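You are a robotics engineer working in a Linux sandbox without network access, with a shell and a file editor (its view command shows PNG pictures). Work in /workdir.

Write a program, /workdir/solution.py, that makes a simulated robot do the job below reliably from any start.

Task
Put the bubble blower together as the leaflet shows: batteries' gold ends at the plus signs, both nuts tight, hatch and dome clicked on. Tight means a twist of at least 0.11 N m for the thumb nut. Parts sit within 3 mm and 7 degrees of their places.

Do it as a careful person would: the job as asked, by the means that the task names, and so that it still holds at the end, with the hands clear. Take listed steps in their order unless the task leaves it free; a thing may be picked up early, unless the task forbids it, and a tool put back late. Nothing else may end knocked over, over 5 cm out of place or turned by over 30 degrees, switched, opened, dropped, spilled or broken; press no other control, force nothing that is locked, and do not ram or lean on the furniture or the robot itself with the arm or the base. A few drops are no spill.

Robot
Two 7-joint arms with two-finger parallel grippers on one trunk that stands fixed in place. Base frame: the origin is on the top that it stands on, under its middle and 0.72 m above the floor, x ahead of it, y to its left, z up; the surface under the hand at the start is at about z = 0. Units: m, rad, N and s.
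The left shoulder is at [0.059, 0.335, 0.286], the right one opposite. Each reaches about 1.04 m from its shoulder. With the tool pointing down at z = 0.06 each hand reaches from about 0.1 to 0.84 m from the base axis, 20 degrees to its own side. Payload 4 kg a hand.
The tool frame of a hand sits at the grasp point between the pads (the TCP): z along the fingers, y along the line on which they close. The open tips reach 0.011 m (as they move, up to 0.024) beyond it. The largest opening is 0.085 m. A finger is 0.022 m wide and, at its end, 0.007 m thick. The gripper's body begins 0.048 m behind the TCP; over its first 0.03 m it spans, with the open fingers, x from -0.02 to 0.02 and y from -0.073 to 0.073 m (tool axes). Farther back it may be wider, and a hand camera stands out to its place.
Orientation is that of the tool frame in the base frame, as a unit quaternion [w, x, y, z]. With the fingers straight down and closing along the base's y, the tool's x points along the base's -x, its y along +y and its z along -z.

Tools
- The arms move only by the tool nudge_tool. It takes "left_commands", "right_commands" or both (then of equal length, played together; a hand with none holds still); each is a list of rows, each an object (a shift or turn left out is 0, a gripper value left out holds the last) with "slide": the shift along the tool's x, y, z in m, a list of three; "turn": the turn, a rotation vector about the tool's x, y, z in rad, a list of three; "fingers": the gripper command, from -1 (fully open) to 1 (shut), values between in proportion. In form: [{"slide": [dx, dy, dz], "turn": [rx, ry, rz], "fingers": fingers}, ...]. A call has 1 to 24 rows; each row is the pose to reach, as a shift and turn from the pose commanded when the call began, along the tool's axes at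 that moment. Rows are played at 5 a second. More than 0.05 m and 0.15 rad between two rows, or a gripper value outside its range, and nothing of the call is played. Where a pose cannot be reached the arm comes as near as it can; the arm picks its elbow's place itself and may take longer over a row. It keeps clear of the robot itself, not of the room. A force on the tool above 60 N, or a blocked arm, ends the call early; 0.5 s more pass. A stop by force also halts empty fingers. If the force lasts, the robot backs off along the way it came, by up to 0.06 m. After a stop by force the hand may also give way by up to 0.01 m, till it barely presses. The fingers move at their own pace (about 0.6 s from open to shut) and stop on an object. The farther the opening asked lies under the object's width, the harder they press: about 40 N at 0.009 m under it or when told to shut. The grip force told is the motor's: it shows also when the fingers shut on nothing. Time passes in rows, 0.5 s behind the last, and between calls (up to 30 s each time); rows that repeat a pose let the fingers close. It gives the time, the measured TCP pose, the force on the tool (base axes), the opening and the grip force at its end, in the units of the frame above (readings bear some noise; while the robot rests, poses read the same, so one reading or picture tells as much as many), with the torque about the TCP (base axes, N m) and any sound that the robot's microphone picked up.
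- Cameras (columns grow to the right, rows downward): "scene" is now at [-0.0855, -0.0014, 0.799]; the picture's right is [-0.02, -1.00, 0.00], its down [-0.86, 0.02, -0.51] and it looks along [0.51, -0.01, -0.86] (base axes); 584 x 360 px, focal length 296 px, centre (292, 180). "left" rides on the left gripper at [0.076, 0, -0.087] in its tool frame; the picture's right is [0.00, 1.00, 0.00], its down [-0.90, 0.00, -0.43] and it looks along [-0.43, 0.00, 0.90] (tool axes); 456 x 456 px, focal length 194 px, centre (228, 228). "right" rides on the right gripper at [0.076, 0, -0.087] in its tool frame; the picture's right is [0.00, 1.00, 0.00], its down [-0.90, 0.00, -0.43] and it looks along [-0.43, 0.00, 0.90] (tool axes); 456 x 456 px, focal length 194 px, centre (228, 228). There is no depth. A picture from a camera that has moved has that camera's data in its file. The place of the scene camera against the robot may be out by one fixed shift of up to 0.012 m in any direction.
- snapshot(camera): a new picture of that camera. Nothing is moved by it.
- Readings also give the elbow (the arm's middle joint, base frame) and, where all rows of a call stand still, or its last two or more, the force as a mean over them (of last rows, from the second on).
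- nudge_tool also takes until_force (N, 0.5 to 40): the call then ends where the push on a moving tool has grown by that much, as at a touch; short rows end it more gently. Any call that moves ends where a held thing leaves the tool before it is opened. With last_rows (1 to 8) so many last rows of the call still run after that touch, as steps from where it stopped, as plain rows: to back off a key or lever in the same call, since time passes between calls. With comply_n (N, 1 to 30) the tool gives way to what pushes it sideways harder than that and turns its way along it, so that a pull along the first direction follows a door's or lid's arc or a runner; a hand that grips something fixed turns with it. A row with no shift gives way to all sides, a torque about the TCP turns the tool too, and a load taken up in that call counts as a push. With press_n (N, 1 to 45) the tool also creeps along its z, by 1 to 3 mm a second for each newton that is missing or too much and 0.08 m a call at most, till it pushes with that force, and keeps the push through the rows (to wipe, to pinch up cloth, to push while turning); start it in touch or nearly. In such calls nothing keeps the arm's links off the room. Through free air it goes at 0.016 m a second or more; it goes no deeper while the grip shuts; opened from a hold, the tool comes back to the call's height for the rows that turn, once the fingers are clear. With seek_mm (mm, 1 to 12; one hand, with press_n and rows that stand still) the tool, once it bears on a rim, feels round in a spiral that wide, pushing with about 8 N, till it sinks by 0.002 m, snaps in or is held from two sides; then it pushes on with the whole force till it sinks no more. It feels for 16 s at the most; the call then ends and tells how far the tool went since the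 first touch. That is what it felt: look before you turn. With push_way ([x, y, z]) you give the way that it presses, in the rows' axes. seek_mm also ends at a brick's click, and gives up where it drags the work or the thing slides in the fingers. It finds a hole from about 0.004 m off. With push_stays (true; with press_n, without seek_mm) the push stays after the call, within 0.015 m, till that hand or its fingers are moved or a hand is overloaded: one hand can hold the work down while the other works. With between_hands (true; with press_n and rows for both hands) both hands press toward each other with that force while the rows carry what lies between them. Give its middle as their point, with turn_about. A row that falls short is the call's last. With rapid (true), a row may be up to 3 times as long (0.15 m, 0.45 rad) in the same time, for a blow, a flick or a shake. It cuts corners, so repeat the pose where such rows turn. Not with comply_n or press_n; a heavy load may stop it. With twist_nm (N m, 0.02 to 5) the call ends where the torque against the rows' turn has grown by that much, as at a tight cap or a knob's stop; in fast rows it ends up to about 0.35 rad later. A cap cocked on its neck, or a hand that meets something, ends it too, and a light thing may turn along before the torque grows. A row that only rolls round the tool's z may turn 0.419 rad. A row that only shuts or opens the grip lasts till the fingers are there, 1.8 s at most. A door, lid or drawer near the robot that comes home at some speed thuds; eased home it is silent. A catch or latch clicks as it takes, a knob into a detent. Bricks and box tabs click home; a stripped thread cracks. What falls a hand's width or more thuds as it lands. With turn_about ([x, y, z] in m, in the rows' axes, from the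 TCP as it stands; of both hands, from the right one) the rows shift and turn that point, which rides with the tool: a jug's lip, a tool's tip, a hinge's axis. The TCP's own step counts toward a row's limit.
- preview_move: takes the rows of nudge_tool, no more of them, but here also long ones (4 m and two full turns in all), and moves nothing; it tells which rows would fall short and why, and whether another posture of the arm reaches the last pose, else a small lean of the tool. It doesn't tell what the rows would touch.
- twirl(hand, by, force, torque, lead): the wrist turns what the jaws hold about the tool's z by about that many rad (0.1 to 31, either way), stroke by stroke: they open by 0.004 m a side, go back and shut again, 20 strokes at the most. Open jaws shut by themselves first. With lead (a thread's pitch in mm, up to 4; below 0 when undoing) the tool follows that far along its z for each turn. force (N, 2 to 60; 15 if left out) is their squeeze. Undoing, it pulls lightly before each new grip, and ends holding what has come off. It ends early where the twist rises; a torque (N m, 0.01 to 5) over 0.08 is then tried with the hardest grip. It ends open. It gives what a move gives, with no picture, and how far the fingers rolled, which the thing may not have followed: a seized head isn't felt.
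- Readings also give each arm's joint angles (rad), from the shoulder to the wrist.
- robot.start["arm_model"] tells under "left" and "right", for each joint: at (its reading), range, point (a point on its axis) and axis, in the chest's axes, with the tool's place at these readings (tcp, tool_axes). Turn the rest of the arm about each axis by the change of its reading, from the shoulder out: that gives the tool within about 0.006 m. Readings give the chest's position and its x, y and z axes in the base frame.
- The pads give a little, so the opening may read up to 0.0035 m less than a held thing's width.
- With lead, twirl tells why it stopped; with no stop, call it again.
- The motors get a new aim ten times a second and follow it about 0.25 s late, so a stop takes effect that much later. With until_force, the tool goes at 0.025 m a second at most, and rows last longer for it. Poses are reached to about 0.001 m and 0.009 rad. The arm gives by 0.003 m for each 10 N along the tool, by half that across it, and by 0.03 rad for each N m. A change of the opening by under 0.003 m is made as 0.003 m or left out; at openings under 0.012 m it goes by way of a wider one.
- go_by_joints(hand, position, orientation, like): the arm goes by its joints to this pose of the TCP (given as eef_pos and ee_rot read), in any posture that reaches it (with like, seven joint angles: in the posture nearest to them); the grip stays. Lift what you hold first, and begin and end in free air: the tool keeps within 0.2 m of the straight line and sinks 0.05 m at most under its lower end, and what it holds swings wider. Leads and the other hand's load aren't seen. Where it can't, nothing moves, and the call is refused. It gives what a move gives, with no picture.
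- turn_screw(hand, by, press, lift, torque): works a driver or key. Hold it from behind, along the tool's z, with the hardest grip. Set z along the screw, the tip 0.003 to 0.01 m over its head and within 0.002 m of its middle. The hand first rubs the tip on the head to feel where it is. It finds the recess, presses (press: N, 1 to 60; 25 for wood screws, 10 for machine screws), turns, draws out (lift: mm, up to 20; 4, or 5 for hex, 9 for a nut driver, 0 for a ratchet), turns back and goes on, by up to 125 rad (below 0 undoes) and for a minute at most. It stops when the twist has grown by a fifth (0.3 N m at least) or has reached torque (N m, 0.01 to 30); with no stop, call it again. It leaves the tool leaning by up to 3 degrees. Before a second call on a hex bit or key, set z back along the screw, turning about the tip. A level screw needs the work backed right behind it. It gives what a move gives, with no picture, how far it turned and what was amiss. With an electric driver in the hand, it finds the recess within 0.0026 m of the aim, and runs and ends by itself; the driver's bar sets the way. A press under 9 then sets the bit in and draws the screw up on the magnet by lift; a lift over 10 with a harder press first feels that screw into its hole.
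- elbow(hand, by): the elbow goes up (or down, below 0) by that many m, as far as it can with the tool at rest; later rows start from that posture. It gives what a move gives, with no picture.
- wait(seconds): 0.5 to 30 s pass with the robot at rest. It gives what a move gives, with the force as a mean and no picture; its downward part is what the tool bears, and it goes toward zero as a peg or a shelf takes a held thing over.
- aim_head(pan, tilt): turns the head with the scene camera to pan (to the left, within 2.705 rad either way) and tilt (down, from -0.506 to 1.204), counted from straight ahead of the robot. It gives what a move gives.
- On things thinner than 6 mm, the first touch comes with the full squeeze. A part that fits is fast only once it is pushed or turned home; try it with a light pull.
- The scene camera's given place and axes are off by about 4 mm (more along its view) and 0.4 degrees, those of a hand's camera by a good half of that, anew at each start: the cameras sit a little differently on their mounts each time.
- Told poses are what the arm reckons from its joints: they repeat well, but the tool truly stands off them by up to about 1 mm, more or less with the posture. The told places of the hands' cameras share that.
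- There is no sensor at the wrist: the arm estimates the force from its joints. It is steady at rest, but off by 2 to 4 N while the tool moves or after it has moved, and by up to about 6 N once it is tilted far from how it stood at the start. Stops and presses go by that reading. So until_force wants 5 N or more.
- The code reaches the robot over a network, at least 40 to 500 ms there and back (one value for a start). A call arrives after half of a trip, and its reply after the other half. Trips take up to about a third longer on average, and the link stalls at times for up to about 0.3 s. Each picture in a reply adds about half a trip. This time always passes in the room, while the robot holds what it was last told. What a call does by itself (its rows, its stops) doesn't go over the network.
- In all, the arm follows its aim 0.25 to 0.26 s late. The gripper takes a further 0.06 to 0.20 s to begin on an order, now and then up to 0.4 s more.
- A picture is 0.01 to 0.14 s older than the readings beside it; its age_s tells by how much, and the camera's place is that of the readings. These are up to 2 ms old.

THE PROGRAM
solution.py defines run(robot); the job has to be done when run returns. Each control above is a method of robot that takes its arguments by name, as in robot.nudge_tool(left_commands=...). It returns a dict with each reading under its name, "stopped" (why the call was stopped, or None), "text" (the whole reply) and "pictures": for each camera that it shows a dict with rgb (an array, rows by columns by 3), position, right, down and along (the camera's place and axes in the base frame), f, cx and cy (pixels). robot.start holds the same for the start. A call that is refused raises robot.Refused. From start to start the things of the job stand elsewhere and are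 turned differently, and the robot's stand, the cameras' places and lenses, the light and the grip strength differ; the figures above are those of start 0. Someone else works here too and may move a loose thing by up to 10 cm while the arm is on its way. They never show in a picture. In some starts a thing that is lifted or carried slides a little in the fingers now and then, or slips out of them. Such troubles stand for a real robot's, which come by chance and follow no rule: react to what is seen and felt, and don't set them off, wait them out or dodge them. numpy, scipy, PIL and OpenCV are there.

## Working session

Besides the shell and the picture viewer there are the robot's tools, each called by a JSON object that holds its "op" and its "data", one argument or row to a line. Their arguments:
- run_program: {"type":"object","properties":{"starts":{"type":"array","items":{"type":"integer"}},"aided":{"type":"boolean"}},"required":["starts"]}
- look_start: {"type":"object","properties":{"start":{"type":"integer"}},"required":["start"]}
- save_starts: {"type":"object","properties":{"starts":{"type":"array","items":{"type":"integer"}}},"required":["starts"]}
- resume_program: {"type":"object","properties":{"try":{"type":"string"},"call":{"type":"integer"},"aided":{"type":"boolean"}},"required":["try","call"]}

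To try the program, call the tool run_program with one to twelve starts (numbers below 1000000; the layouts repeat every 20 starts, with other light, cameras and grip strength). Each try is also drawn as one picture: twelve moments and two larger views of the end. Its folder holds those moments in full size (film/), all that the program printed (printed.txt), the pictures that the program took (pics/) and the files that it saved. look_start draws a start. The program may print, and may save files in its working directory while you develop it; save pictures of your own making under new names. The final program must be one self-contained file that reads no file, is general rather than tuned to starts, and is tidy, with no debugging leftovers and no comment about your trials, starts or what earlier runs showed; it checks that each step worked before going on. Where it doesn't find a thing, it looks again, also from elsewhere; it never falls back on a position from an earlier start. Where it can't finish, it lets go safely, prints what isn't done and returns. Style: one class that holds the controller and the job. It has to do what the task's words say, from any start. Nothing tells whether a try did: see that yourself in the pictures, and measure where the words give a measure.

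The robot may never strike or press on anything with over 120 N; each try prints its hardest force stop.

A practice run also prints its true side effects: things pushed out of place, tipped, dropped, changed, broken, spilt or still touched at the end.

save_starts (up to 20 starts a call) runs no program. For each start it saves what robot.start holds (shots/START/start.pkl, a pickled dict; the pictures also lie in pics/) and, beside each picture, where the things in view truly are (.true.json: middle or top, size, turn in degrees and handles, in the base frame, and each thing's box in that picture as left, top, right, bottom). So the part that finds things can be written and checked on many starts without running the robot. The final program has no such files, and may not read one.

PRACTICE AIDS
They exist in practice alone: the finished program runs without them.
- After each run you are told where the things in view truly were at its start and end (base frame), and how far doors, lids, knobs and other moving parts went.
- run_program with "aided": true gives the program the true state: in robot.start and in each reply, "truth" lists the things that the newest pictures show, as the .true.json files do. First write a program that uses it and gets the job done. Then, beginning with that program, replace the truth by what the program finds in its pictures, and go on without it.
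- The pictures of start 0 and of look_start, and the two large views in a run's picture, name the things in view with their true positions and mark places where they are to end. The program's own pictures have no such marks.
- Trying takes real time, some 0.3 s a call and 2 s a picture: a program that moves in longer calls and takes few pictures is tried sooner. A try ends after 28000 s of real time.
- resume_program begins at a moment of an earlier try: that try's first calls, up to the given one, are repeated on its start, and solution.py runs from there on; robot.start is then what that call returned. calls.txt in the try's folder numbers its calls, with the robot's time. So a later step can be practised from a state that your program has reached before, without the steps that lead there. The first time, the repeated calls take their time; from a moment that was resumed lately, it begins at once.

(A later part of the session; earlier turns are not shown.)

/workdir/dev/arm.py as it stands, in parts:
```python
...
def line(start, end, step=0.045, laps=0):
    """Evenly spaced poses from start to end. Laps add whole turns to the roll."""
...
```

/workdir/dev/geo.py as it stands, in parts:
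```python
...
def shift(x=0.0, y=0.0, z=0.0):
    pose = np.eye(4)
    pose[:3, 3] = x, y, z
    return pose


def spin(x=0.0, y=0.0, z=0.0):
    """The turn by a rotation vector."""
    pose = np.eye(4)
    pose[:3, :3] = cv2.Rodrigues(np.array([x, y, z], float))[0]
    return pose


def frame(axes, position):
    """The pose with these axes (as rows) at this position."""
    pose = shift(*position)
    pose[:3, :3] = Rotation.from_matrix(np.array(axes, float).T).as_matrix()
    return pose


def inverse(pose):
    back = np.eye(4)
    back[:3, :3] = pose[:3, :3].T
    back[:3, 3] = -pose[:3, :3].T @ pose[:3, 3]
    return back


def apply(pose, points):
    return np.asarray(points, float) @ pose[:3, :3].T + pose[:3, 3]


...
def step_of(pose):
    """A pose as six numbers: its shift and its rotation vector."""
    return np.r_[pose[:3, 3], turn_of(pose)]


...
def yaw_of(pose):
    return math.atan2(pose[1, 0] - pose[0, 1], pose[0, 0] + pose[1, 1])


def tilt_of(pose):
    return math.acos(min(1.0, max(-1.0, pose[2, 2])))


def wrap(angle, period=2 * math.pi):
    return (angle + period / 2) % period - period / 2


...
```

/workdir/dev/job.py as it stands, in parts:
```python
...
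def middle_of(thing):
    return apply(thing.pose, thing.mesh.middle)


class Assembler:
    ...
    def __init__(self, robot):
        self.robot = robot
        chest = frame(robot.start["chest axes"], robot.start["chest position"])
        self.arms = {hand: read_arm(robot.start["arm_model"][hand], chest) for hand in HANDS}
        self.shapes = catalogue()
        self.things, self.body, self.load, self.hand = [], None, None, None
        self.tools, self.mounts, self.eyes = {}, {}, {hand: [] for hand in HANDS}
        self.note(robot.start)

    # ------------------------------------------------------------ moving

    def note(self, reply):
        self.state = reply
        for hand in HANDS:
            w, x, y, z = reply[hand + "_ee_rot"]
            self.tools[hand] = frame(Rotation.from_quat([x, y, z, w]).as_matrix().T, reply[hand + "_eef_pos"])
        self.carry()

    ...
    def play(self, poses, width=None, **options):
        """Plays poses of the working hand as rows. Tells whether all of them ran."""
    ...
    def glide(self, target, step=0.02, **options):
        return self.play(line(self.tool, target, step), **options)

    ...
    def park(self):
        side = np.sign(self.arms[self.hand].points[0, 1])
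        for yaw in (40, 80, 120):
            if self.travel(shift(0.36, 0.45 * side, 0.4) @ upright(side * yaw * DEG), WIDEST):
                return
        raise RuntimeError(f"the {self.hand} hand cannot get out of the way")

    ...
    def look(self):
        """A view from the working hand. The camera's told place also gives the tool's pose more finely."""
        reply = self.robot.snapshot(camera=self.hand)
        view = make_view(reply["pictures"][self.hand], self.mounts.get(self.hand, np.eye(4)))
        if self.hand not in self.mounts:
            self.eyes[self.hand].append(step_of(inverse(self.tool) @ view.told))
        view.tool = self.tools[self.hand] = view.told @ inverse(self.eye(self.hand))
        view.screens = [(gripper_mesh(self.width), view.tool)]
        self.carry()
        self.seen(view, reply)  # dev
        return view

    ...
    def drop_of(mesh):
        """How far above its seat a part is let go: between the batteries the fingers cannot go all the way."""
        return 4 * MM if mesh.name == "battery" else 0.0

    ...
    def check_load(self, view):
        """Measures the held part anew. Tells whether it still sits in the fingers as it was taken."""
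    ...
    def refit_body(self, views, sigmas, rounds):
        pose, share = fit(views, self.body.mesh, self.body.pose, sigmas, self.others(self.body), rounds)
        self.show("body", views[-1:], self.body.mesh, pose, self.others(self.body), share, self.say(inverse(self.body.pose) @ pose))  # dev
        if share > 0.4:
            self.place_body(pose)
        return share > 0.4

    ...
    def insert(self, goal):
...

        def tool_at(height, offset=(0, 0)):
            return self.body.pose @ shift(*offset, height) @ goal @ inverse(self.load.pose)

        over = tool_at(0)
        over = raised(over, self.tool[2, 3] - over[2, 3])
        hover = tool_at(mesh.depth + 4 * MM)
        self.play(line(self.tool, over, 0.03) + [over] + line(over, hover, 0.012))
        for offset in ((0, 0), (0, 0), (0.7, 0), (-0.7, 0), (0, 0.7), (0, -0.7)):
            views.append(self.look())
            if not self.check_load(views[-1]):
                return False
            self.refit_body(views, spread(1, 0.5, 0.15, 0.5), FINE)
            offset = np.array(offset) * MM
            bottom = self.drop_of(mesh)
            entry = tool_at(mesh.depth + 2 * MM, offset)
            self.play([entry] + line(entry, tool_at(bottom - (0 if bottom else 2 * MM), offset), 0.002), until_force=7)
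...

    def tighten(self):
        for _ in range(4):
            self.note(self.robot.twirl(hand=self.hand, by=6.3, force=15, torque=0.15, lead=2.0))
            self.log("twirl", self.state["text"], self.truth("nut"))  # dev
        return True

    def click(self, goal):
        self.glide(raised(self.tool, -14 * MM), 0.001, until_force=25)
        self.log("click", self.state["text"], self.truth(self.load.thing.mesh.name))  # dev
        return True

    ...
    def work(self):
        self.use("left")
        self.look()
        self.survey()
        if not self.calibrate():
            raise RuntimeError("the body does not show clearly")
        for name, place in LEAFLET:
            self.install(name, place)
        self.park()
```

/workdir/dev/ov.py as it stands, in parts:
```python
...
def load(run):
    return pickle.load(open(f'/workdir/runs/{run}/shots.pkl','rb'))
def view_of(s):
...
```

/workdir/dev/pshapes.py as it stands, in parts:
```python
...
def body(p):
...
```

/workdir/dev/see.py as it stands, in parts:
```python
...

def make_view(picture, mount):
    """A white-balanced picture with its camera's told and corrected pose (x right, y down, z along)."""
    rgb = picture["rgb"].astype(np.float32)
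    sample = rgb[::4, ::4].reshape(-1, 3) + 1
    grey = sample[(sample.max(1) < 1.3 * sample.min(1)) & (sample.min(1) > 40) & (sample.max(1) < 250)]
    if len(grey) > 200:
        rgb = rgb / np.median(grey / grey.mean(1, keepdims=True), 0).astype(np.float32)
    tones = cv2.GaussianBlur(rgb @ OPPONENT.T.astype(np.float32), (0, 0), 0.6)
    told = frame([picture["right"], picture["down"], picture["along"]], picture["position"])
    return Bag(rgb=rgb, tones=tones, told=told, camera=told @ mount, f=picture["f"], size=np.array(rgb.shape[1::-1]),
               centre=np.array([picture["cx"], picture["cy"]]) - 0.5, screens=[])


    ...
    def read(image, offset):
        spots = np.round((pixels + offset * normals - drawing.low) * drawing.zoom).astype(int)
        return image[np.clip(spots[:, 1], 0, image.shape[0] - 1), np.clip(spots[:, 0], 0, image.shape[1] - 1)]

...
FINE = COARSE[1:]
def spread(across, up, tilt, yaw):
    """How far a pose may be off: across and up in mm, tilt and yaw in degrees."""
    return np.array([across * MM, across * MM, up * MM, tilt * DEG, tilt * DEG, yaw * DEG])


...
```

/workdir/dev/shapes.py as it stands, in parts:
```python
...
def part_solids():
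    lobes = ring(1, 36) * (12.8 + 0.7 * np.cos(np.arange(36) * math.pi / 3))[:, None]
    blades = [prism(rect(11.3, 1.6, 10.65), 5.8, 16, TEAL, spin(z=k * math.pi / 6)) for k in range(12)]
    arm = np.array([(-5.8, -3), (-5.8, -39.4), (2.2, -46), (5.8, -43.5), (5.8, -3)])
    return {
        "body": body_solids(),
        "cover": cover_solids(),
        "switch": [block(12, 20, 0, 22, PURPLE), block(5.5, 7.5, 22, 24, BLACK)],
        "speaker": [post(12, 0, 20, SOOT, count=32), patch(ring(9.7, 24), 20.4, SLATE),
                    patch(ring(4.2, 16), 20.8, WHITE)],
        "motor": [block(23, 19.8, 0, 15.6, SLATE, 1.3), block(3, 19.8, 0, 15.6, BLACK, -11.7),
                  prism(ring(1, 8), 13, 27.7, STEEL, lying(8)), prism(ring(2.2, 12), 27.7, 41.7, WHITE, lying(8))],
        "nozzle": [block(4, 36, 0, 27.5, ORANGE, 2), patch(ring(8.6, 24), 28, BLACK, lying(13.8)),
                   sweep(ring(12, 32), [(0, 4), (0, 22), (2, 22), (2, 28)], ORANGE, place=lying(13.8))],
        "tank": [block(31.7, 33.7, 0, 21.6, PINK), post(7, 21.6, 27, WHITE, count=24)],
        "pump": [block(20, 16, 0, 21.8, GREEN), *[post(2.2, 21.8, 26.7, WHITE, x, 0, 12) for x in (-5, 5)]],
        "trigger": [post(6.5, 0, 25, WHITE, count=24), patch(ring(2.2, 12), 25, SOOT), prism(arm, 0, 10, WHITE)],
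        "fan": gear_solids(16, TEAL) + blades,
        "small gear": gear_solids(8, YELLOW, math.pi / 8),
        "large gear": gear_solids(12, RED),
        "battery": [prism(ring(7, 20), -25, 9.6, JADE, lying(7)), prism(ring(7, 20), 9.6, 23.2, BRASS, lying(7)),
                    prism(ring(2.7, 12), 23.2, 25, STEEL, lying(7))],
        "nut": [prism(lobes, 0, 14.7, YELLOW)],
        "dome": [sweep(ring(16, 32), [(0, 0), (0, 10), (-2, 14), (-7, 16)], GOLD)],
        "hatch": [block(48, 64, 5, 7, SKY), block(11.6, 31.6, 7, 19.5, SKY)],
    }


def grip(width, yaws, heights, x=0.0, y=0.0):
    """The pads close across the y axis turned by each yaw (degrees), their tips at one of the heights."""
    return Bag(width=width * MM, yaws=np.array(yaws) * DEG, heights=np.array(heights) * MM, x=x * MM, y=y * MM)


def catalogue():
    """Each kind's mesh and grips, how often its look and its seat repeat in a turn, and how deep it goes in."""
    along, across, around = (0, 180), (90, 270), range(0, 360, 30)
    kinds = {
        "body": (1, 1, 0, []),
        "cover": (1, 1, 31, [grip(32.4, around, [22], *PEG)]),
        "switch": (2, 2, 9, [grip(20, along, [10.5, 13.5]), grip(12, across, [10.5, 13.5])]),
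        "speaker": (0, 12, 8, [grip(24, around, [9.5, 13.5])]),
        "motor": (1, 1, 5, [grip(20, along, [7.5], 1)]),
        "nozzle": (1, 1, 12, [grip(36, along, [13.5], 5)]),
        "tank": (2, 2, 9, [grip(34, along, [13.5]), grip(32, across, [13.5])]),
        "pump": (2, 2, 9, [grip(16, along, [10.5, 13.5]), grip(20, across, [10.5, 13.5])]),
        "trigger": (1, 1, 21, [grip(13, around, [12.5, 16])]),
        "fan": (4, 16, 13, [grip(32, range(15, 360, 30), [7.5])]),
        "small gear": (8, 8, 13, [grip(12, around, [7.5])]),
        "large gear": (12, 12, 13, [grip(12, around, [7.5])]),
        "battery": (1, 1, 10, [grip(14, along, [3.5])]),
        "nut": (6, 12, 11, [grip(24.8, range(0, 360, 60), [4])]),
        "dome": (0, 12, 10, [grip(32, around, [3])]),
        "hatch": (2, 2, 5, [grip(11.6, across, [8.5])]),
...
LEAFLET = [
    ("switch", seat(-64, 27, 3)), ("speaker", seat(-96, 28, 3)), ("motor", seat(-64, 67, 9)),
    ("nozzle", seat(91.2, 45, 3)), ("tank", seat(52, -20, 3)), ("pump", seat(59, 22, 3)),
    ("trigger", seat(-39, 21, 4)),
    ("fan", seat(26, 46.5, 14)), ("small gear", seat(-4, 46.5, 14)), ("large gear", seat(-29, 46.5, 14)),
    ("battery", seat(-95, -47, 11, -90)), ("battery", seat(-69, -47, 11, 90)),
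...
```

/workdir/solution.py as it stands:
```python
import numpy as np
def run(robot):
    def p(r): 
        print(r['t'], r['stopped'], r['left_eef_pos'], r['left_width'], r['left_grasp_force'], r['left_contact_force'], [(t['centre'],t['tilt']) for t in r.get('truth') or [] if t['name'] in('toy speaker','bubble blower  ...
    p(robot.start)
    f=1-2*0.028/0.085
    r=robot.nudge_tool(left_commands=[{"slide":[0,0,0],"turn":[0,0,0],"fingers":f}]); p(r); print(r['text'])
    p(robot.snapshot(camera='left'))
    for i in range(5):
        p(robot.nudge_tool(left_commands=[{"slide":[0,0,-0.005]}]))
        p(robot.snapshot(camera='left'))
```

```bash
cd /workdir; python - <<'EOF'
import re
p='dev/job.py'; s=open(p).read()
s=s.replace('''        self.note(robot.start)

''','''        self.note(robot.start)
        for hand in HANDS:
            self.eyes[hand].append(step_of(inverse(self.tools[hand]) @ told_pose(robot.start["pictures"][hand])))

''',1)
old=s[s.index("        for offset in ((0, 0), (0, 0), (0.7, 0)"):s.index("    def tighten(self):")]
new='''        for offset in ((0, 0), (0, 0), (0.6, 0), (-0.6, 0), (0, 0.6), (0, -0.6)):
            views.append(self.look())
            if not self.check_load(views[-1]):
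                return False
            self.refit_body(views, spread(1, 0.5, 0.15, 0.5), FINE)
            offset = np.array(offset) * MM
            bottom = self.drop_of(mesh)
            entry = tool_at(mesh.depth + 1.5 * MM, offset)
            self.play([entry, entry] + line(entry, tool_at(bottom, offset), 0.005), until_force=7)
            force = self.state[self.hand + "_contact_force"]  # dev
            view = self.look()
            gap = (inverse(self.body.pose @ goal) @ thing.pose)[2, 3] - bottom
            self.log("insert", offset, self.say(inverse(self.body.pose @ goal) @ thing.pose), force, "tool", ((inverse(tool_at(bottom, offset)) @ self.tool)[:3, 3] * 1000).round(2))  # dev
            if mesh.name == "nut":
                return self.tighten()
            if mesh.name in ("dome", "hatch"):
                return self.click(goal)
            if gap < 3 * MM:
                return True
            self.glide(tool_at(mesh.depth + 4 * MM), 0.005)
            views = []
        return False

'''
s=s.replace(old,new)
s=s.replace('''            self.note(self.robot.twirl(hand=self.hand, by=6.3, force=15, torque=0.15, lead=2.0))
            self.log("twirl", self.state["text"], self.truth("nut"))  # dev
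''','''            self.note(self.robot.twirl(hand=self.hand, by=6.3, force=15, torque=0.15, lead=2.0))
            self.log("twirl", self.extra(), self.state["stopped"], self.say(self.tool), self.state[self.hand + "_contact_force"], self.state[self.hand + "_moment"])  # dev
            self.look()
            self.log(self.truth("nut"))  # dev
''')
s=s.replace('''        self.log("click", self.state["text"], self.truth(self.load.thing.mesh.name))  # dev
''','''        self.log("click", self.extra(), self.state["stopped"], self.say(self.tool), self.state[self.hand + "_contact_force"])  # dev
''')
open(p,'w').write(s)
p='dev/see.py'; s=open(p).read()
s=s.replace('''def make_view(picture, mount):''','''def told_pose(picture):
    return frame([picture["right"], picture["down"], picture["along"]], picture["position"])


def make_view(picture, mount):''')
s=s.replace('''    told = frame([picture["right"], picture["down"], picture["along"]], picture["position"])
''','''    told = told_pose(picture)
''')
open(p,'w').write(s)
p='dev/shapes.py'; s=open(p).read()
s=s.replace('grip(20, along, [10.5, 13.5]), grip(12, across, [10.5, 13.5])','grip(20, along, [12, 14]), grip(12, across, [12, 14])')
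s=s.replace('grip(24, around, [9.5, 13.5])','grip(24, around, [11, 13.5])')
s=s.replace('grip(16, along, [10.5, 13.5]), grip(20, across, [10.5, 13.5])','grip(16, along, [12, 14]), grip(20, across, [12, 14])')
open(p,'w').write(s)
EOF
cat > dev/devhooks.py <<'EOF'

import pickle, time, traceback, os
TRUE = {"body": "bubble blower body", "cover": "bubble blower cover", "switch": "toy switch", "speaker": "toy speaker", "motor": "toy motor", "nozzle": "bubble nozzle", "tank": "soap tank", "pump": "soap pump", "trigger": "toy trigger", "fan": "fan wheel", "small gear": "small gear", "large gear": "large gear", "battery": "battery", "nut": "thumb nut", "dome": "gold dome", "hatch": "battery hatch"}
np.set_printoptions(suppress=True, linewidth=200, legacy="1.25")
LOG = open("log.txt", "w")

class Dev(Assembler):
    shots, fits, last_truth = [], [], []
    def log(self, *a):
        print(f"[{self.state.get('t', 0):.0f}|{self.robot.n}]", *a, file=LOG, flush=True)
    def extra(self):
        return {k: v for k, v in self.state.items() if not k.startswith(("left_", "right_", "chest", "head")) and k not in ("t", "text", "pictures", "truth", "stopped") and "joints allow" not in k}
    def say(self, T):
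        return f"{(T[:3, 3] * 1000).round(1)} yaw {yaw_of(T if T[2, 2] > 0 else T @ DOWN) / DEG:.1f} tilt {tilt_of(T if T[2, 2] > 0 else T @ DOWN) / DEG:.1f}"
    def seen(self, view, reply):
        view.n = len(self.shots)
        self.last_truth = reply.get("truth") or []
        self.shots.append(dict(picture=reply["pictures"][self.hand], hand=self.hand, tool=view.tool, width=self.width, truth=reply.get("truth"), call=self.robot.n, mount=self.mounts.get(self.hand)))
    def truth(self, name):
        b = [t for t in self.last_truth if t["name"] == TRUE["body"]]
        if not b: return ""
        B = shift(*b[0]["centre"]) @ spin(z=b[0]["yaw"] * DEG) @ shift(*-self.shapes["body"].middle)
        return [((apply(inverse(B), t["centre"]) * 1000).round(1).tolist(), round(wrap(t["yaw"] - b[0]["yaw"], 360)), t["tilt"]) for t in self.last_truth if t["name"] == TRUE[name]]
    def show(self, label, views, mesh, pose, others, *extra):
        self.log("  ", label, mesh.name, f"#{views[-1].n if views else None}", self.say(pose), *[round(e, 2) if isinstance(e, float) else e for e in extra])
        self.fits.append(dict(label=label, views=[v.n for v in views], name=mesh.name, pose=pose, others=[(getattr(m, 'name', None), p) for m, p in others], extra=extra))
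    if TRUTH:
      def discover(self, views):
        for v in views:
            for t in self.shots[v.n]["truth"] or []:
                name = [k for k, n in TRUE.items() if n == t["name"]]
                if not name: continue
                mesh = self.shapes[name[0]]
                pose = shift(*t["centre"][:2], t["foot_top_z"][0]) @ spin(z=t["yaw"] * DEG) @ shift(*-mesh.middle[:2])
                if not any(o.mesh is mesh and (mesh.name not in ("nut", "battery") or np.linalg.norm(middle_of(o) - t["centre"]) < 0.02) for o in self.things):
                    self.things.append(Bag(mesh=mesh, pose=pose, fitted=name[0] == "body", lost=False))
                    if name[0] == "body": self.body = self.things[-1]
    def snap(self):
        keep = {k: v for k, v in vars(self).items() if k not in ("robot", "shapes", "things", "body", "load", "state", "checkpoints", "shots", "fits")}
        return pickle.dumps(dict(things=[(t.mesh.name, {k: v for k, v in vars(t).items() if k != 'mesh'}) for t in self.things], vars=keep, state={k: v for k, v in self.state.items() if k != "pictures"}))
    def restore(self, robot, blob):
        c = pickle.loads(blob)
        self.robot, self.shapes, self.load, self.state = robot, catalogue(), None, c["state"]
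        vars(self).update(c["vars"])
        self.things = [Bag(mesh=self.shapes[n], **v) for n, v in c["things"]]
        self.body = [t for t in self.things if t.mesh.name == "body"][0]
    def install(self, name, place):
        self.step = [k for k, (n, p) in enumerate(LEAFLET) if p is place][0]
        if self.step >= STOP: raise SystemExit
        self.checkpoints[self.robot.n] = self.snap()
        self.log("CHECKPOINT", self.step, name)
        super().install(name, place)

class Counter:
    def __init__(self, robot, n=0): self.r, self.n, self.start, self.Refused = robot, n, robot.start, robot.Refused
    def __getattr__(self, k):
        def call(**kw):
            r = getattr(self.r, k)(**kw); self.n += 1
            for key in r:
                if "sound" in key or "heard" in key: print(f"[{r.get('t', 0):.0f}|{self.n}] SOUND", k, key, r[key], file=LOG, flush=True)
            return r
        return call

def run(robot):
    t0, c0 = time.time(), time.process_time()
    try:
        if RESUME:
            job = Dev.__new__(Dev); job.checkpoints = {}
            job.restore(Counter(robot, RESUME[1]), RESUME[2])
            if EXPERIMENT: experiment(job)
            else: job.assemble(job.step)
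        else:
            job = Dev(Counter(robot)); job.checkpoints = {}
            job.work()
        end = "done"
    except SystemExit:
        end = "halted"
    except Exception as e:
        traceback.print_exc(file=LOG); end = repr(e)
    LOG.flush()
    pickle.dump(dict(shots=job.shots, fits=job.fits, checkpoints=job.checkpoints), open("shots.pkl", "wb"))
    print(end, "wall", round(time.time() - t0), "cpu", round(time.process_time() - c0))
EOF
cat > dev/mk.py <<'EOF'
"""mk.py dev [truth] [resume=RUN:CALL] [stop=N] [exp=FILE]   |   mk.py final"""
import sys, pickle, re, os
os.chdir('/workdir')
mods=[m for m in ('geo','shapes','see','find','arm','job') if os.path.exists(f'dev/{m}.py')]
src=''.join(open(f'dev/{m}.py').read() for m in mods)
opt=dict(a.partition('=')[::2] for a in sys.argv[2:])
if sys.argv[1]=='final':
    src=''.join(l for l in src.splitlines(True) if not l.rstrip().endswith('# dev'))
    src=open('dev/head.py').read()+src+open('dev/tail.py').read()
else:
    res=None
    if 'resume' in opt:
        run,call=opt['resume'].split(':'); res=(run,int(call),pickle.load(open(f'runs/{run}/shots.pkl','rb'))['checkpoints'][int(call)])
    src+=f"\nTRUTH={'truth' in opt}\nRESUME={res!r}\nSTOP={opt.get('stop',99)}\nEXPERIMENT={'exp' in opt}\n"+open('dev/devhooks.py').read()
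    if 'exp' in opt: src+=open(opt['exp']).read()
compile(src,'solution.py','exec')
open('solution.py','w').write(src); print(len(src.splitlines()),'lines')
EOF
python - <<'EOF'
p='/workdir/dev/job.py'; s=open(p).read()
s=s.replace('''        for name, place in LEAFLET:
            self.install(name, place)
        self.park()''','''        self.assemble(0)

    def assemble(self, first):
        for name, place in LEAFLET[first:]:
            self.install(name, place)
        self.park()
''')
open(p,'w').write(s)
EOF
python dev/mk.py dev truth
```

```text
1279 lines
```

{"op": "run_program", "data": {
  "starts": [20,21,28],
  "aided": true
}}

```text
start 20: the program ran to its end; ended at 371 s after 249 calls; force stops 0; side effects: blower cell b is still touched; picture: runs/011_start20/film.png
truly, at the start (base frame, m): bubble blower body middle [0.576, 0.087, 0.029], turned 63.0 degrees; toy motor middle [0.478, -0.115, 0.014], turned 110.0 degrees; soap pump middle [0.201, 0.012, 0.02], turned -149.0 degrees; toy speaker middle [0.231, 0.184, 0.011], turned 149.0 degrees; soap tank middle [0.348, 0.182, 0.014], turned -130.0 degrees; toy trigger middle [0.135, 0.047, 0.019], turned -38.0 degrees; large gear middle [0.403, 0.073, 0.015], turned 32.0 degrees; small gear middle [0.175, 0.204, 0.009], turned 33.0 degrees; bubble blower cover middle [0.866, 0.098, 0.026], turned 153.0 degrees; fan wheel middle [0.26, 0.014, 0.015], turned 17.0 degrees; bubble nozzle middle [0.09, -0.099, 0.02], turned -24.0 degrees; battery middle [0.84, -0.086, 0.013], turned 180.0 degrees; toy switch middle [0.081, 0.09, 0.019], turned 156.0 degrees; battery middle [0.755, -0.086, 0.013], turned 180.0 degrees; thumb nut middle [0.403, -0.123, 0.014], turned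 -29.0 degrees; thumb nut middle [0.287, -0.119, 0.014], turned -48.0 degrees
truly, at the end (base frame, m): bubble blower body middle [0.576, 0.086, 0.029], turned 63.0 degrees; toy motor middle [0.494, 0.072, 0.024], turned 63.0 degrees; soap pump middle [0.583, 0.15, 0.024], turned -117.0 degrees; toy speaker middle [0.509, 0.014, 0.021], turned 124.0 degrees; soap tank middle [0.617, 0.124, 0.024], turned -116.0 degrees; toy trigger middle [0.558, 0.052, 0.023], turned 63.0 degrees; large gear middle [0.522, 0.082, 0.03], turned 33.0 degrees; bubble blower cover middle [0.866, 0.098, 0.026], turned 153.0 degrees; fan wheel middle [0.547, 0.131, 0.03], turned 41.0 degrees; bubble nozzle middle [0.584, 0.201, 0.024], turned 64.0 degrees; battery middle [0.84, -0.086, 0.013], turned 180.0 degrees; toy switch middle [0.523, 0.042, 0.023], turned 64.0 degrees; battery middle [0.755, -0.086, 0.013], turned 179.0 degrees; thumb nut middle [0.403, -0.123, 0.014], turned -29.0 degrees; thumb nut middle [0.287, -0.119, 0.014], turned -48.0 degrees; battery hatch middle [0.172, -0.063, 0.016], turned -32.0 degrees
RuntimeError('found no way to put the battery down') wall 681 cpu 80

start 21: the program ran to its end; ended at 348 s after 289 calls; force stops 0; side effects: blower gear large is still touched; picture: runs/011_start21/film.png
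truly, at the start (base frame, m): bubble blower body middle [0.512, 0.046, 0.029], turned -180.0 degrees; toy motor middle [0.314, -0.151, 0.014], turned 30.0 degrees; soap pump middle [0.196, 0.07, 0.02], turned -14.0 degrees; toy speaker middle [0.26, 0.02, 0.017], turned 80.0 degrees; soap tank middle [0.304, 0.016, 0.02], turned 92.0 degrees; toy trigger middle [0.114, 0.208, 0.013], turned -178.0 degrees; large gear middle [0.34, 0.197, 0.009], turned -169.0 degrees; small gear middle [0.172, 0.192, 0.009], turned -41.0 degrees; bubble blower cover middle [0.837, 0.1, 0.026], turned -147.0 degrees; fan wheel middle [0.25, 0.198, 0.009], turned 175.0 degrees; bubble nozzle middle [0.217, -0.126, 0.02], turned -170.0 degrees; battery middle [0.84, -0.086, 0.013], turned -180.0 degrees; toy switch middle [0.128, 0.058, 0.019], turned -89.0 degrees; battery middle [0.755, -0.086, 0.013], turned -180.0 degrees; thumb nut middle [0.321, -0.075, 0.014], turned 4.0 degrees; thumb nut middle [0.247, -0.183, 0.014], turned 177.0 degrees
truly, at the end (base frame, m): bubble blower body middle [0.512, 0.046, 0.029], turned 180.0 degrees; toy motor middle [0.561, -0.021, 0.024], turned 180.0 degrees; soap pump middle [0.452, 0.025, 0.024], turned 1.0 degrees; toy speaker middle [0.608, 0.018, 0.021], turned 120.0 degrees; soap tank middle [0.46, 0.067, 0.024], turned 180.0 degrees; toy trigger middle [0.55, 0.045, 0.023], turned -179.0 degrees; large gear middle [0.54, 0.005, 0.052], turned -179.0 degrees; small gear middle [0.515, 0.0, 0.03], turned -42.0 degrees; bubble blower cover middle [0.837, 0.1, 0.026], turned -147.0 degrees; fan wheel middle [0.485, 0.0, 0.03], turned 135.0 degrees; bubble nozzle middle [0.406, 0.002, 0.024], turned 180.0 degrees; battery middle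 [0.84, -0.086, 0.013], turned -180.0 degrees; toy switch middle [0.576, 0.019, 0.023], turned 0.0 degrees; battery middle [0.755, -0.086, 0.013], turned -180.0 degrees; thumb nut middle [0.321, -0.075, 0.014], turned 3.0 degrees; thumb nut middle [0.247, -0.183, 0.014], turned 177.0 degrees
RuntimeError('found no way to put the large gear down') wall 865 cpu 239

start 28: the program ran to its end; ended at 166 s after 107 calls; force stops 0; side effects: none; picture: runs/011_start28/film.png
truly, at the start (base frame, m): bubble blower body middle [0.512, 0.046, 0.029], turned -180.0 degrees; toy motor middle [0.44, -0.071, 0.014], turned 167.0 degrees; soap pump middle [0.25, 0.173, 0.014], turned 112.0 degrees; toy speaker middle [0.171, 0.08, 0.017], turned 25.0 degrees; soap tank middle [0.171, 0.215, 0.014], turned 79.0 degrees; toy trigger middle [0.099, 0.101, 0.019], turned 130.0 degrees; large gear middle [0.268, 0.014, 0.015], turned -12.0 degrees; small gear middle [0.348, 0.185, 0.009], turned 135.0 degrees; bubble blower cover middle [0.793, 0.046, 0.026], turned -180.0 degrees; fan wheel middle [0.33, 0.038, 0.015], turned -180.0 degrees; bubble nozzle middle [0.259, -0.069, 0.02], turned -134.0 degrees; battery middle [0.84, -0.086, 0.013], turned -180.0 degrees; toy switch middle [0.085, 0.159, 0.013], turned 130.0 degrees; battery middle [0.755, -0.086, 0.013], turned -180.0 degrees; thumb nut middle [0.388, -0.177, 0.014], turned 46.0 degrees; thumb nut middle [0.258, -0.194, 0.014], turned 46.0 degrees
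truly, at the end (base frame, m): bubble blower body middle [0.512, 0.046, 0.029], turned -180.0 degrees; toy motor middle [0.44, -0.071, 0.014], turned 167.0 degrees; soap pump middle [0.25, 0.173, 0.014], turned 112.0 degrees; toy speaker middle [0.171, 0.08, 0.017], turned 25.0 degrees; soap tank middle [0.172, 0.215, 0.014], turned 81.0 degrees; toy trigger middle [0.099, 0.101, 0.019], turned 130.0 degrees; large gear middle [0.268, 0.014, 0.015], turned -12.0 degrees; small gear middle [0.348, 0.185, 0.009], turned 135.0 degrees; bubble blower cover middle [0.793, 0.046, 0.026], turned -180.0 degrees; fan wheel middle [0.33, 0.038, 0.015], turned -180.0 degrees; bubble nozzle middle [0.259, -0.069, 0.02], turned -134.0 degrees; toy switch middle [0.136, 0.238, 0.006], turned -59.0 degrees; thumb nut middle [0.388, -0.177, 0.014], turned 46.0 degrees; thumb nut middle [0.258, -0.194, 0.014], turned 46.0 degrees; battery hatch middle [0.132, -0.119, 0.016], turned -7.0 degrees; gold dome middle [0.555, -0.157, 0.014], turned 14.0 degrees
RuntimeError('the switch is not in its place') wall 242 cpu 27
```

```bash
cd /workdir; grep -E "insert|seated|==|stopped|spot|no route|SOUND|mount" runs/011_start20/log.txt | sed 's/the commanded pose.*//; s/stopped stopped in/STOP/; s/the force on the tool changed by as much as was asked/force/' | cut -c1-190; tail -22 runs/011_start20/log.txt | head -12| cut -c1-190
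```

```text
[35|24] mount left 3 [ 1.6  0.3 -0.5] yaw -0.1 tilt 0.3 0.75
[35|24] == switch ('right', 5.2, True, '[81.  90.  42.5] yaw -114.0 tilt 0.0')
[51|31] mount right 3 [-0.5  0.7 -0.6] yaw 0.1 tilt 0.3 0.75
[54|32] no route [0.057 0.035 0.092]
[57|33] no route [0.069 0.063 0.092]
[76|47] insert [0. 0.] [0.1 0.  0.2] yaw 0.2 tilt 0.2 [-1.8, 1.0, -0.5] tool [ 0.04 -0.16 -0.23]
[79|50]    seated switch #21 [523.3  41.2   9.7] yaw 64.4 tilt 0.1 0.72 [-0.  -0.   0.4] yaw 0.8 tilt 0.1 [([-64.7, 25.9, 17.0], 2, 0)]
[79|50] == speaker ('right', 2.4, True, '[231.  184.   37.7] yaw -91.0 tilt 0.0')
[97|64] insert [0. 0.] [ 0.  -0.1  0.3] yaw -0.0 tilt 0.1 [-1.0, 1.5, -0.3] tool [ 0.2   0.01 -0.34]
[100|67]    seated speaker #28 [508.3  13.4   9.2] yaw 123.5 tilt 0.3 0.74 [-0.  -0.2 -0.1] yaw -0.0 tilt 0.4 [([-95.6, 27.0, 15.0], 61, 0)]
[100|67] == motor ('right', 2.5, True, '[ 482.5 -127.5   37.8] yaw -70.0 tilt 0.0')
[116|81] insert [0. 0.] [-0.   0.1  0.2] yaw -0.1 tilt 0.2 [-0.3, 1.3, 0.0] tool [ 0.02  0.01 -0.21]
[119|84]    seated motor #35 [487.4  59.4  14.7] yaw 62.5 tilt 0.8 0.71 [ 0.   0.4 -0.6] yaw -1.1 tilt 0.9 [([-50.7, 66.7, 18.0], 0, 0)]
[119|84] == nozzle ('left', 5.2, True, '[ 81.8 -95.3  42.7] yaw 156.0 tilt 0.0')
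[128|86] no route [ 0.027 -0.071  0.093]
[131|87] no route [ 0.054 -0.083  0.093]
[151|97] spot [667.5  86.3   6. ] yaw -26.5 tilt 0.0
[160|101] == nozzle ('left', 2.8, True, '[672.4  83.5  42.7] yaw 153.5 tilt 0.2')
[176|115] insert [0. 0.] [ 0.1 -0.2  0.3] yaw -0.2 tilt 0.2 [-0.1, 1.5, 0.9] tool [ 0.06  0.07 -0.28]
[179|118]    seated nozzle #46 [578.4 189.6   9.7] yaw 63.3 tilt 0.2 0.8 [ 0.1 -0.2  0.2] yaw -0.2 tilt 0.1 [([105.1, 45.1, 18.0], 1, 0)]
[179|118] == tank ('left', 2.6, True, '[348.  182.   36.9] yaw 50.0 tilt 0.0')
[203|134] insert [0. 0.] [ 0.  -0.2 -0.5] yaw 0.3 tilt 0.2 [0.8, 0.8, 0.7] tool [-0.08  0.12  0.47]
[206|137]    seated tank #53 [617.6 125.2   8.7] yaw -116.4 tilt 0.1 0.79 [ 0.2 -0.  -0.4] yaw 0.1 tilt 0.0 [([51.9, -20.2, 18.0], -179, 0)]
[206|137] == pump ('left', 2.4, True, '[201.   12.   42.5] yaw 31.0 tilt 0.0')
[224|151] insert [0. 0.] [-0.3 -0.4  0.5] yaw 0.2 tilt 0.3 [0.6, 1.1, 2.7] tool [-0.25  0.52 -0.48]
[227|154]    seated pump #60 [583.3 150.6   9.1] yaw -117.1 tilt 0.4 0.81 [-0.  -0.2  0.2] yaw -0.7 tilt 0.3 [([58.3, 22.4, 18.0], -180, 0)]
[227|154] == trigger ('left', 3.3, True, '[147.2  62.6  46.5] yaw 112.0 tilt 0.0')
[246|168] insert [0. 0.] [-0.  -0.1  0.7] yaw 0.3 tilt 0.2 [0.8, 0.3, 1.8] tool [-0.06  0.08 -0.67]
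[249|171]    seated trigger #67 [540.6  62.3  10.2] yaw 63.1 tilt 1.0 0.82 [ 0.  -0.1  0.2] yaw -0.4 tilt 1.1 [([-39.5, 0.6, 17.0], 0, 3)]
[249|171] == fan ('left', 1.2, True, '[260.   14.   37.1] yaw 152.0 tilt 0.0')
[252|172] no route [0.207 0.042 0.087]
[254|173] no route [0.234 0.028 0.087]
[255|174] no route [0.26  0.014 0.087]
[255|174] == fan ('left', 1.2, True, '[260.   14.   37.1] yaw -178.0 tilt 0.0')
[274|188] insert [0. 0.] [-0.5 -0.5  0.4] yaw -0.0 tilt 0.5 [-1.0, 1.2, 1.8] tool [-0.33  0.55 -0.43]
[276|191]    seated fan #74 [547.2 130.8  20.4] yaw 40.4 tilt 0.9 0.73 [-0.2 -0.2  0.4] yaw -0.6 tilt 1.2 [([25.9, 46.3, 24.0], -22, 0)]
[276|191] == small gear ('right', 5.1, True, '[175. 204.  32.] yaw -117.0 tilt 0.0')
[288|194] no route [0.148 0.151 0.082]
[293|195] no route [0.161 0.177 0.082]
[298|196] no route [0.175 0.204 0.082]
[298|196] == small gear ('right', 1.4, False, '[176.4 204.1  33.8] yaw 3.0 tilt 12.0')
[311|203] spot [340.  80.   6.] yaw 33.2 tilt 0.0
[322|208] == small gear ('right', 2.7, True, '[339.4  80.1  38. ] yaw -86.7 tilt 0.1')
[340|222] insert [0. 0.] [-0.6 -0.1  0.1] yaw 0.1 tilt 2.4 [0.3, 1.8, -0.5] tool [-0.18 -0.53 -0.1 ]
[343|225]    seated small gear #84 [532.4 102.9  20.8] yaw 17.5 tilt 4.2 0.75 [-0.5 -0.   0.5] yaw -1.1 tilt 6.0 [([-4.5, 46.5, 24.0], -45, 0)]
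[343|225] == large gear ('right', 2.7, True, '[403.  73.  38.] yaw -88.0 tilt 0.0')
[359|239] insert [0. 0.] [-0.5 -0.4 -0.1] yaw -0.3 tilt 12.6 [-0.8, 1.3, -0.3] tool [-0.4  -0.22 -0.62]
[362|242]    seated large gear #91 [521.5  80.9  21.4] yaw 33.3 tilt 21.6 0.75 [-0.4  0.5  0.4] yaw -0.2 tilt 30.2 [([-29.1, 46.3, 24.0], -30, 0)]
[362|242] == battery ('right', 1.6, False, '[753.6 -86.   34.7] yaw 180.0 tilt 12.0')
[371|249] spot False
[371|249]    held battery #94 [754.4 -87.2   4.7] yaw 179.6 tilt 0.0 0.81
[371|249] width 0.0136 0.014 34.6 in hand [-0.6 -0.3  0.3] yaw 0.0 tilt 0.3
[371|249] spot False
Traceback (most recent call last):
  File "solution.py", line 1271, in run
    job.work()
    ~~~~~~~~^^
  File "solution.py", line 1186, in work
    self.assemble(0)
    ~~~~~~~~~~~~~^^^
  File "solution.py", line 1190, in assemble
    self.install(name, place)
```

```bash
cd /workdir; cat > dev/lg.sh <<'EOF'
#!/bin/bash
# lg.sh RUN [pattern]
grep -E "${2:-.}" /workdir/runs/$1/log.txt | sed 's/; the commanded pose.*//; s/stopped stopped in/STOP/; s/the force on the tool changed by as much as was asked/force/; s/np.float64//g; s/  */ /g' | cut -c1-${3:-190}
EOF
chmod +x dev/lg.sh; dev/lg.sh 011_start21 "insert|STOP|stopped|==|spot|no route" | tail -42; dev/lg.sh 011_start28 | head -32
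```

```text
[56|43] == speaker ('left', 3.1, True, '[260. 20. 43.7] yaw 170.0 tilt 0.0')
[73|57] insert [0. 0.] [-0.6 0.3 0.7] yaw 0.1 tilt 0.2 [0.4, 0.0, -1.1] tool [-0.35 0.5 -0.74]
[76|60] == motor ('left', 3.5, True, '[ 302.5 -157.6 37.8] yaw -150.0 tilt 0.0')
[91|70] STOP row 13 (left hand): the held thing left the tool
[110|88] == motor ('left', 3.0, True, '[565.8 -36. 51.8] yaw 27.0 tilt 0.0')
[125|102] insert [0. 0.] [-0. 0.6 0. ] yaw 0.3 tilt 0.1 [1.0, 0.9, 2.1] tool [-0.03 -0.66 -0.01]
[128|105] == nozzle ('left', 2.8, True, '[ 225.9 -124.4 42.7] yaw 10.0 tilt 0.0')
[144|119] insert [0. 0.] [-0.2 -0.3 -0.2] yaw 0.2 tilt 0.4 [-0.5, 0.3, 0.0] tool [-0.42 0.13 0.22]
[147|122] == tank ('left', 2.5, True, '[304. 16. 42.9] yaw 92.0 tilt 0.0')
[168|136] STOP row 5 (left hand): force
[168|137] insert [0. 0.] [-0.6 -0. 5.2] yaw 0.1 tilt 0.3 [0.0, 0.1, 0.4] tool [ 0.54 -0.14 -5.23]
[172|140] STOP row 5 (left hand): force
[172|141] insert [0. 0.] [-0.2 0. 5.7] yaw -0.0 tilt 0.1 [-0.4, 0.3, 0.7] tool [ 0.32 0.11 -5.69]
[175|145] insert [0.0006 0. ] [ 0.1 -0.1 0.2] yaw -0.1 tilt 0.2 [0.9, 1.7, 0.4] tool [ 0.54 -0.26 -0.24]
[178|148] == pump ('left', 2.7, True, '[196. 70. 42.5] yaw 166.0 tilt 0.0')
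[193|161] STOP row 5 (left hand): force
[193|162] insert [0. 0.] [-0.4 -0.5 7.1] yaw -0.1 tilt 0.3 [0.5, 0.1, -1.8] tool [-0.23 0.65 -7.08]
[197|165] STOP row 5 (left hand): force
[197|166] insert [0. 0.] [-0.1 0.3 0.9] yaw -0.1 tilt 0.1 [0.8, -2.1, 0.5] tool [-0.06 -0.38 -0.86]
[200|169] == trigger ('right', 4.9, True, '[114.7 188.3 37. ] yaw 2.0 tilt 0.0')
[235|190] insert [0. 0.] [ 0.3 -0.4 0.4] yaw -0.2 tilt 0.4 [1.6, 1.5, 0.8] tool [ 0.28 0.25 -0.39]
[238|193] == fan ('right', 1.1, True, '[250. 198. 31.1] yaw 10.0 tilt 0.0')
[254|207] insert [0. 0.] [-0.8 -0.6 -0.2] yaw 0.1 tilt 1.4 [0.1, 0.5, -0.1] tool [-0.89 0.2 0.23]
[257|210] == small gear ('right', 3.4, True, '[172. 192. 32.] yaw -11.0 tilt 0.0')
[269|219] STOP row 8 (right hand): the held thing left the tool
[288|231] no route [0.541 0.228 0.171]
[294|237] == small gear ('right', 3.5, True, '[269. 141. 38.] yaw 176.0 tilt 0.0')
[310|251] insert [0. 0.] [ 0.1 0.4 -0.2] yaw -0.1 tilt 7.2 [1.8, 1.3, -0.2] tool [ 0.13 -0.22 -0.04]
[313|254] == large gear ('right', 3.2, True, '[340. 197. 32.] yaw -139.0 tilt 0.0')
[330|267] STOP row 5 (right hand): force
[330|268] insert [0. 0.] [-1.4 -0.2 4. ] yaw 0.1 tilt 21.2 [2.6, 0.2, 0.8] tool [ 1.04 0.06 -6.08]
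[333|271] STOP row 5 (right hand): force
[333|272] insert [0. 0.] [-1. -0.6 4. ] yaw -0.2 tilt 21.2 [2.0, 1.9, 1.9] tool [ 0.97 -0.28 -6.03]
[336|275] STOP row 5 (right hand): force
[336|276] insert [0.0006 0. ] [-0.2 0.1 4. ] yaw 0.4 tilt 21.2 [0.3, 0.9, -0.5] tool [ 0.33 0.16 -6.07]
[340|279] STOP row 5 (right hand): force
[340|280] insert [-0.0006 0. ] [-1.9 0.2 3.9] yaw 0.2 tilt 21.2 [2.5, 0.3, 1.2] tool [ 0.96 0.45 -5.9 ]
[343|283] STOP row 5 (right hand): force
[343|284] insert [0. 0.0006] [-0.7 0.2 4.2] yaw -0.2 tilt 21.2 [0.2, 0.3, 1.2] tool [ 0.55 -0.14 -6.22]
[346|287] STOP row 5 (right hand): force
[346|288] insert [ 0. -0.0006] [-0.4 -0.4 3.9] yaw 0.1 tilt 21.2 [1.5, -0.2, 1.4] tool [ 0.13 -0.05 -5.98]
[348|289] spot False
[32|24] mount left 3 [ 2.7 -0.2 -0.3] yaw -0.0 tilt 0.1 0.78
[32|24] cal body #11 [510.9 46.1 6.6] yaw -180.0 tilt 0.0
[32|24] CHECKPOINT 0 switch
[32|24] == switch ('right', 4.8, True, '[ 85. 159. 36.5] yaw 40.0 tilt 0.0')
[49|31] mount right 3 [ 0.2 -0.3 0.3] yaw -0.1 tilt 0.4 0.72
[49|31] cal body #14 [510. 47.5 6.8] yaw -179.9 tilt 0.0
[49|31] elbow 0.001 False
[52|32] no route [0.131 0.198 0.086]
[60|35] look switch #15 [ 83.9 159.8 0. ] yaw 130.9 tilt 0.1 0.8
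[64|38] near switch #16 [ 84. 159.8 0. ] yaw 130.9 tilt 0.1 0.77
[65|40] held switch #17 [ 82.7 161.1 0. ] yaw 131.0 tilt 0.1 0.63
[65|40] width 0.012 0.012 39.7 in hand [ 1. 0.1 -0.1] yaw -0.4 tilt 0.2
[68|42] STOP row 4 (right hand): the held thing left the tool
[91|53] elbow 0.02 False
[94|54] no route [0.54 0.229 0.171]
[100|60] == switch ('right', 1.8, False, '[136.7 236.8 38.1] yaw 121.0 tilt 12.0')
[100|60] elbow 0.001 False
[104|61] no route [0.106 0.288 0.088]
[104|61] elbow 0.001 False
[107|62] no route [0.121 0.263 0.088]
[111|64] look switch #26 [137.8 235.8 0.1] yaw -56.0 tilt 0.1 0.48
[114|67] near switch #27 [138.1 236. 0.3] yaw -55.6 tilt 0.0 0.41
[116|69] held switch #28 [138.1 235.9 0.3] yaw -55.1 tilt 0.0 0.58
[116|69] width 0.0 0.02 28.4 in hand [ 3.2 -1.1 0.4] yaw -0.5 tilt 0.5
[118|71] == switch ('right', 1.9, False, '[138.9 234.9 38.4] yaw 124.4 tilt 12.0')
[118|71] elbow -0.0 False
[121|72] no route [0.105 0.284 0.088]
[121|72] elbow -0.0 False
[124|73] no route [0.122 0.26 0.088]
[126|76] look switch #29 [138.3 236.6 0.5] yaw -55.3 tilt 0.1 0.52
[130|79] near switch #30 [138.3 236.5 0.5] yaw -55.3 tilt 0.1 0.43
[131|81] held switch #31 [138.2 236.3 0.5] yaw -55.2 tilt 0.1 0.43
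```

```bash
cd /workdir; sed -n 39,44p runs/011_start28/calls.txt; dev/lg.sh 011_start21 | sed -n '/== motor/,+9p' | head -12; dev/lg.sh 011_start21 "large gear|small gear" | head -22
```

```text
39 65.1 s nudge_tool
40 65.3 s snapshot
41 67.0 s nudge_tool
42 68.3 s nudge_tool
43 72.5 s nudge_tool
44 72.7 s snapshot
[76|60] == motor ('left', 3.5, True, '[ 302.5 -157.6 37.8] yaw -150.0 tilt 0.0')
[79|62] look motor #26 [ 300.2 -158.7 4.8] yaw 30.1 tilt 0.4 0.76
[82|65] near motor #27 [ 300.1 -158.7 4.4] yaw 29.9 tilt 0.5 0.75
[83|67] held motor #28 [ 300.3 -158.4 4.4] yaw 29.9 tilt 0.5 0.74
[83|67] width 0.0201 0.02 34.5 in hand [1. 0.3 1. ] yaw 0.2 tilt 0.5
[91|70] STOP row 13 (left hand): the held thing left the tool
[110|88] == motor ('left', 3.0, True, '[565.8 -36. 51.8] yaw 27.0 tilt 0.0')
[113|90] look motor #38 [566.3 -35.1 18.7] yaw -151.4 tilt 0.4 0.73
[116|93] near motor #39 [566.4 -35. 20. ] yaw -151.5 tilt 0.7 0.6
[118|95] held motor #40 [567.2 -34.7 20. ] yaw -151.9 tilt 0.7 0.7
[257|210] CHECKPOINT 8 small gear
[257|210] == small gear ('right', 3.4, True, '[172. 192. 32.] yaw -11.0 tilt 0.0')
[260|212] look small gear #89 [171.6 193.9 -0.1] yaw -40.3 tilt 0.1 0.77
[264|215] near small gear #90 [171.7 193.9 -0.4] yaw -40.5 tilt 0.2 0.71
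[265|217] held small gear #91 [172.1 195.7 -0.4] yaw -40.7 tilt 0.2 0.66
[294|237] == small gear ('right', 3.5, True, '[269. 141. 38.] yaw 176.0 tilt 0.0')
[298|239] look small gear #100 [270.1 142.8 6. ] yaw -32.9 tilt 0.1 0.8
[301|242] near small gear #101 [270. 142.6 5.7] yaw -33.1 tilt 0.1 0.74
[302|244] held small gear #102 [269.5 144. 5.7] yaw -32.0 tilt 0.1 0.7
[306|247] load small gear #103 [486.1 12.1 62.6] yaw -44.1 tilt 0.6 0.71 0.26
[308|249] load small gear #104 [515.6 0.8 38.4] yaw -44.3 tilt 0.1 0.74 0.22
[313|254] seated small gear #106 [516.8 1.2 23.1] yaw -43.2 tilt 12.4 0.67 [ 0.6 -0.5 -0. ] yaw 1.7 tilt 17.4 [([-4.0, 46.0, 24.0], 138, 0)]
[313|254] CHECKPOINT 9 large gear
[313|254] == large gear ('right', 3.2, True, '[340. 197. 32.] yaw -139.0 tilt 0.0')
[316|256] look large gear #107 [340.9 199.6 -0.3] yaw -168.7 tilt 0.1 0.83
[319|259] near large gear #108 [340.9 199.5 -0.5] yaw -168.7 tilt 0.0 0.75
[321|261] held large gear #109 [339.8 200.2 -0.5] yaw -168.3 tilt 0.0 0.68
[325|264] load large gear #110 [515. -11.4 62.5] yaw 179.9 tilt 0.9 0.72 0.22
[327|266] load large gear #111 [539.7 7.1 42.8] yaw -179.2 tilt 0.5 0.68 0.22
[331|270] load large gear #113 [538.8 5.4 42.2] yaw -179.1 tilt 2.1 0.7 0.3
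[334|274] load large gear #115 [539.6 5.9 42.7] yaw -179.5 tilt 1.6 0.69 0.2
[338|278] load large gear #117 [539.7 6.9 42.7] yaw -179.6 tilt 1.5 0.68 0.16
```

```bash
cd /workdir; python - <<'EOF'
import pickle
D=pickle.load(open('runs/011_start21/shots.pkl','rb'))
print([(f['views'][-1],f['label'],f['name']) for f in D['fits'] if 'gear' in f['name']])
D=pickle.load(open('runs/011_start20/shots.pkl','rb'))
print([(f['views'][-1],f['label'],f['name']) for f in D['fits'] if 'gear' in f['name']])
EOF
python dev/ov.py 011_start20 85:look,86:near,87:held,88:load,89:load,91:seated,82:load,84:seated
```

```text
[(89, 'look', 'small gear'), (90, 'near', 'small gear'), (91, 'held', 'small gear'), (100, 'look', 'small gear'), (101, 'near', 'small gear'), (102, 'held', 'small gear'), (103, 'load', 'small gear'), (104, 'load', 'small gear'), (106, 'seated', 'small gear'), (107, 'look', 'large gear'), (108, 'near', 'large gear'), (109, 'held', 'large gear'), (110, 'load', 'large gear'), (111, 'load', 'large gear'), (113, 'load', 'large gear'), (115, 'load', 'large gear'), (117, 'load', 'large gear'), (119, 'load', 'large gear'), (121, 'load', 'large gear')]
[(75, 'look', 'small gear'), (76, 'near', 'small gear'), (77, 'held', 'small gear'), (78, 'look', 'small gear'), (79, 'near', 'small gear'), (80, 'held', 'small gear'), (81, 'load', 'small gear'), (82, 'load', 'small gear'), (84, 'seated', 'small gear'), (85, 'look', 'large gear'), (86, 'near', 'large gear'), (87, 'held', 'large gear'), (88, 'load', 'large gear'), (89, 'load', 'large gear'), (91, 'seated', 'large gear')]
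```

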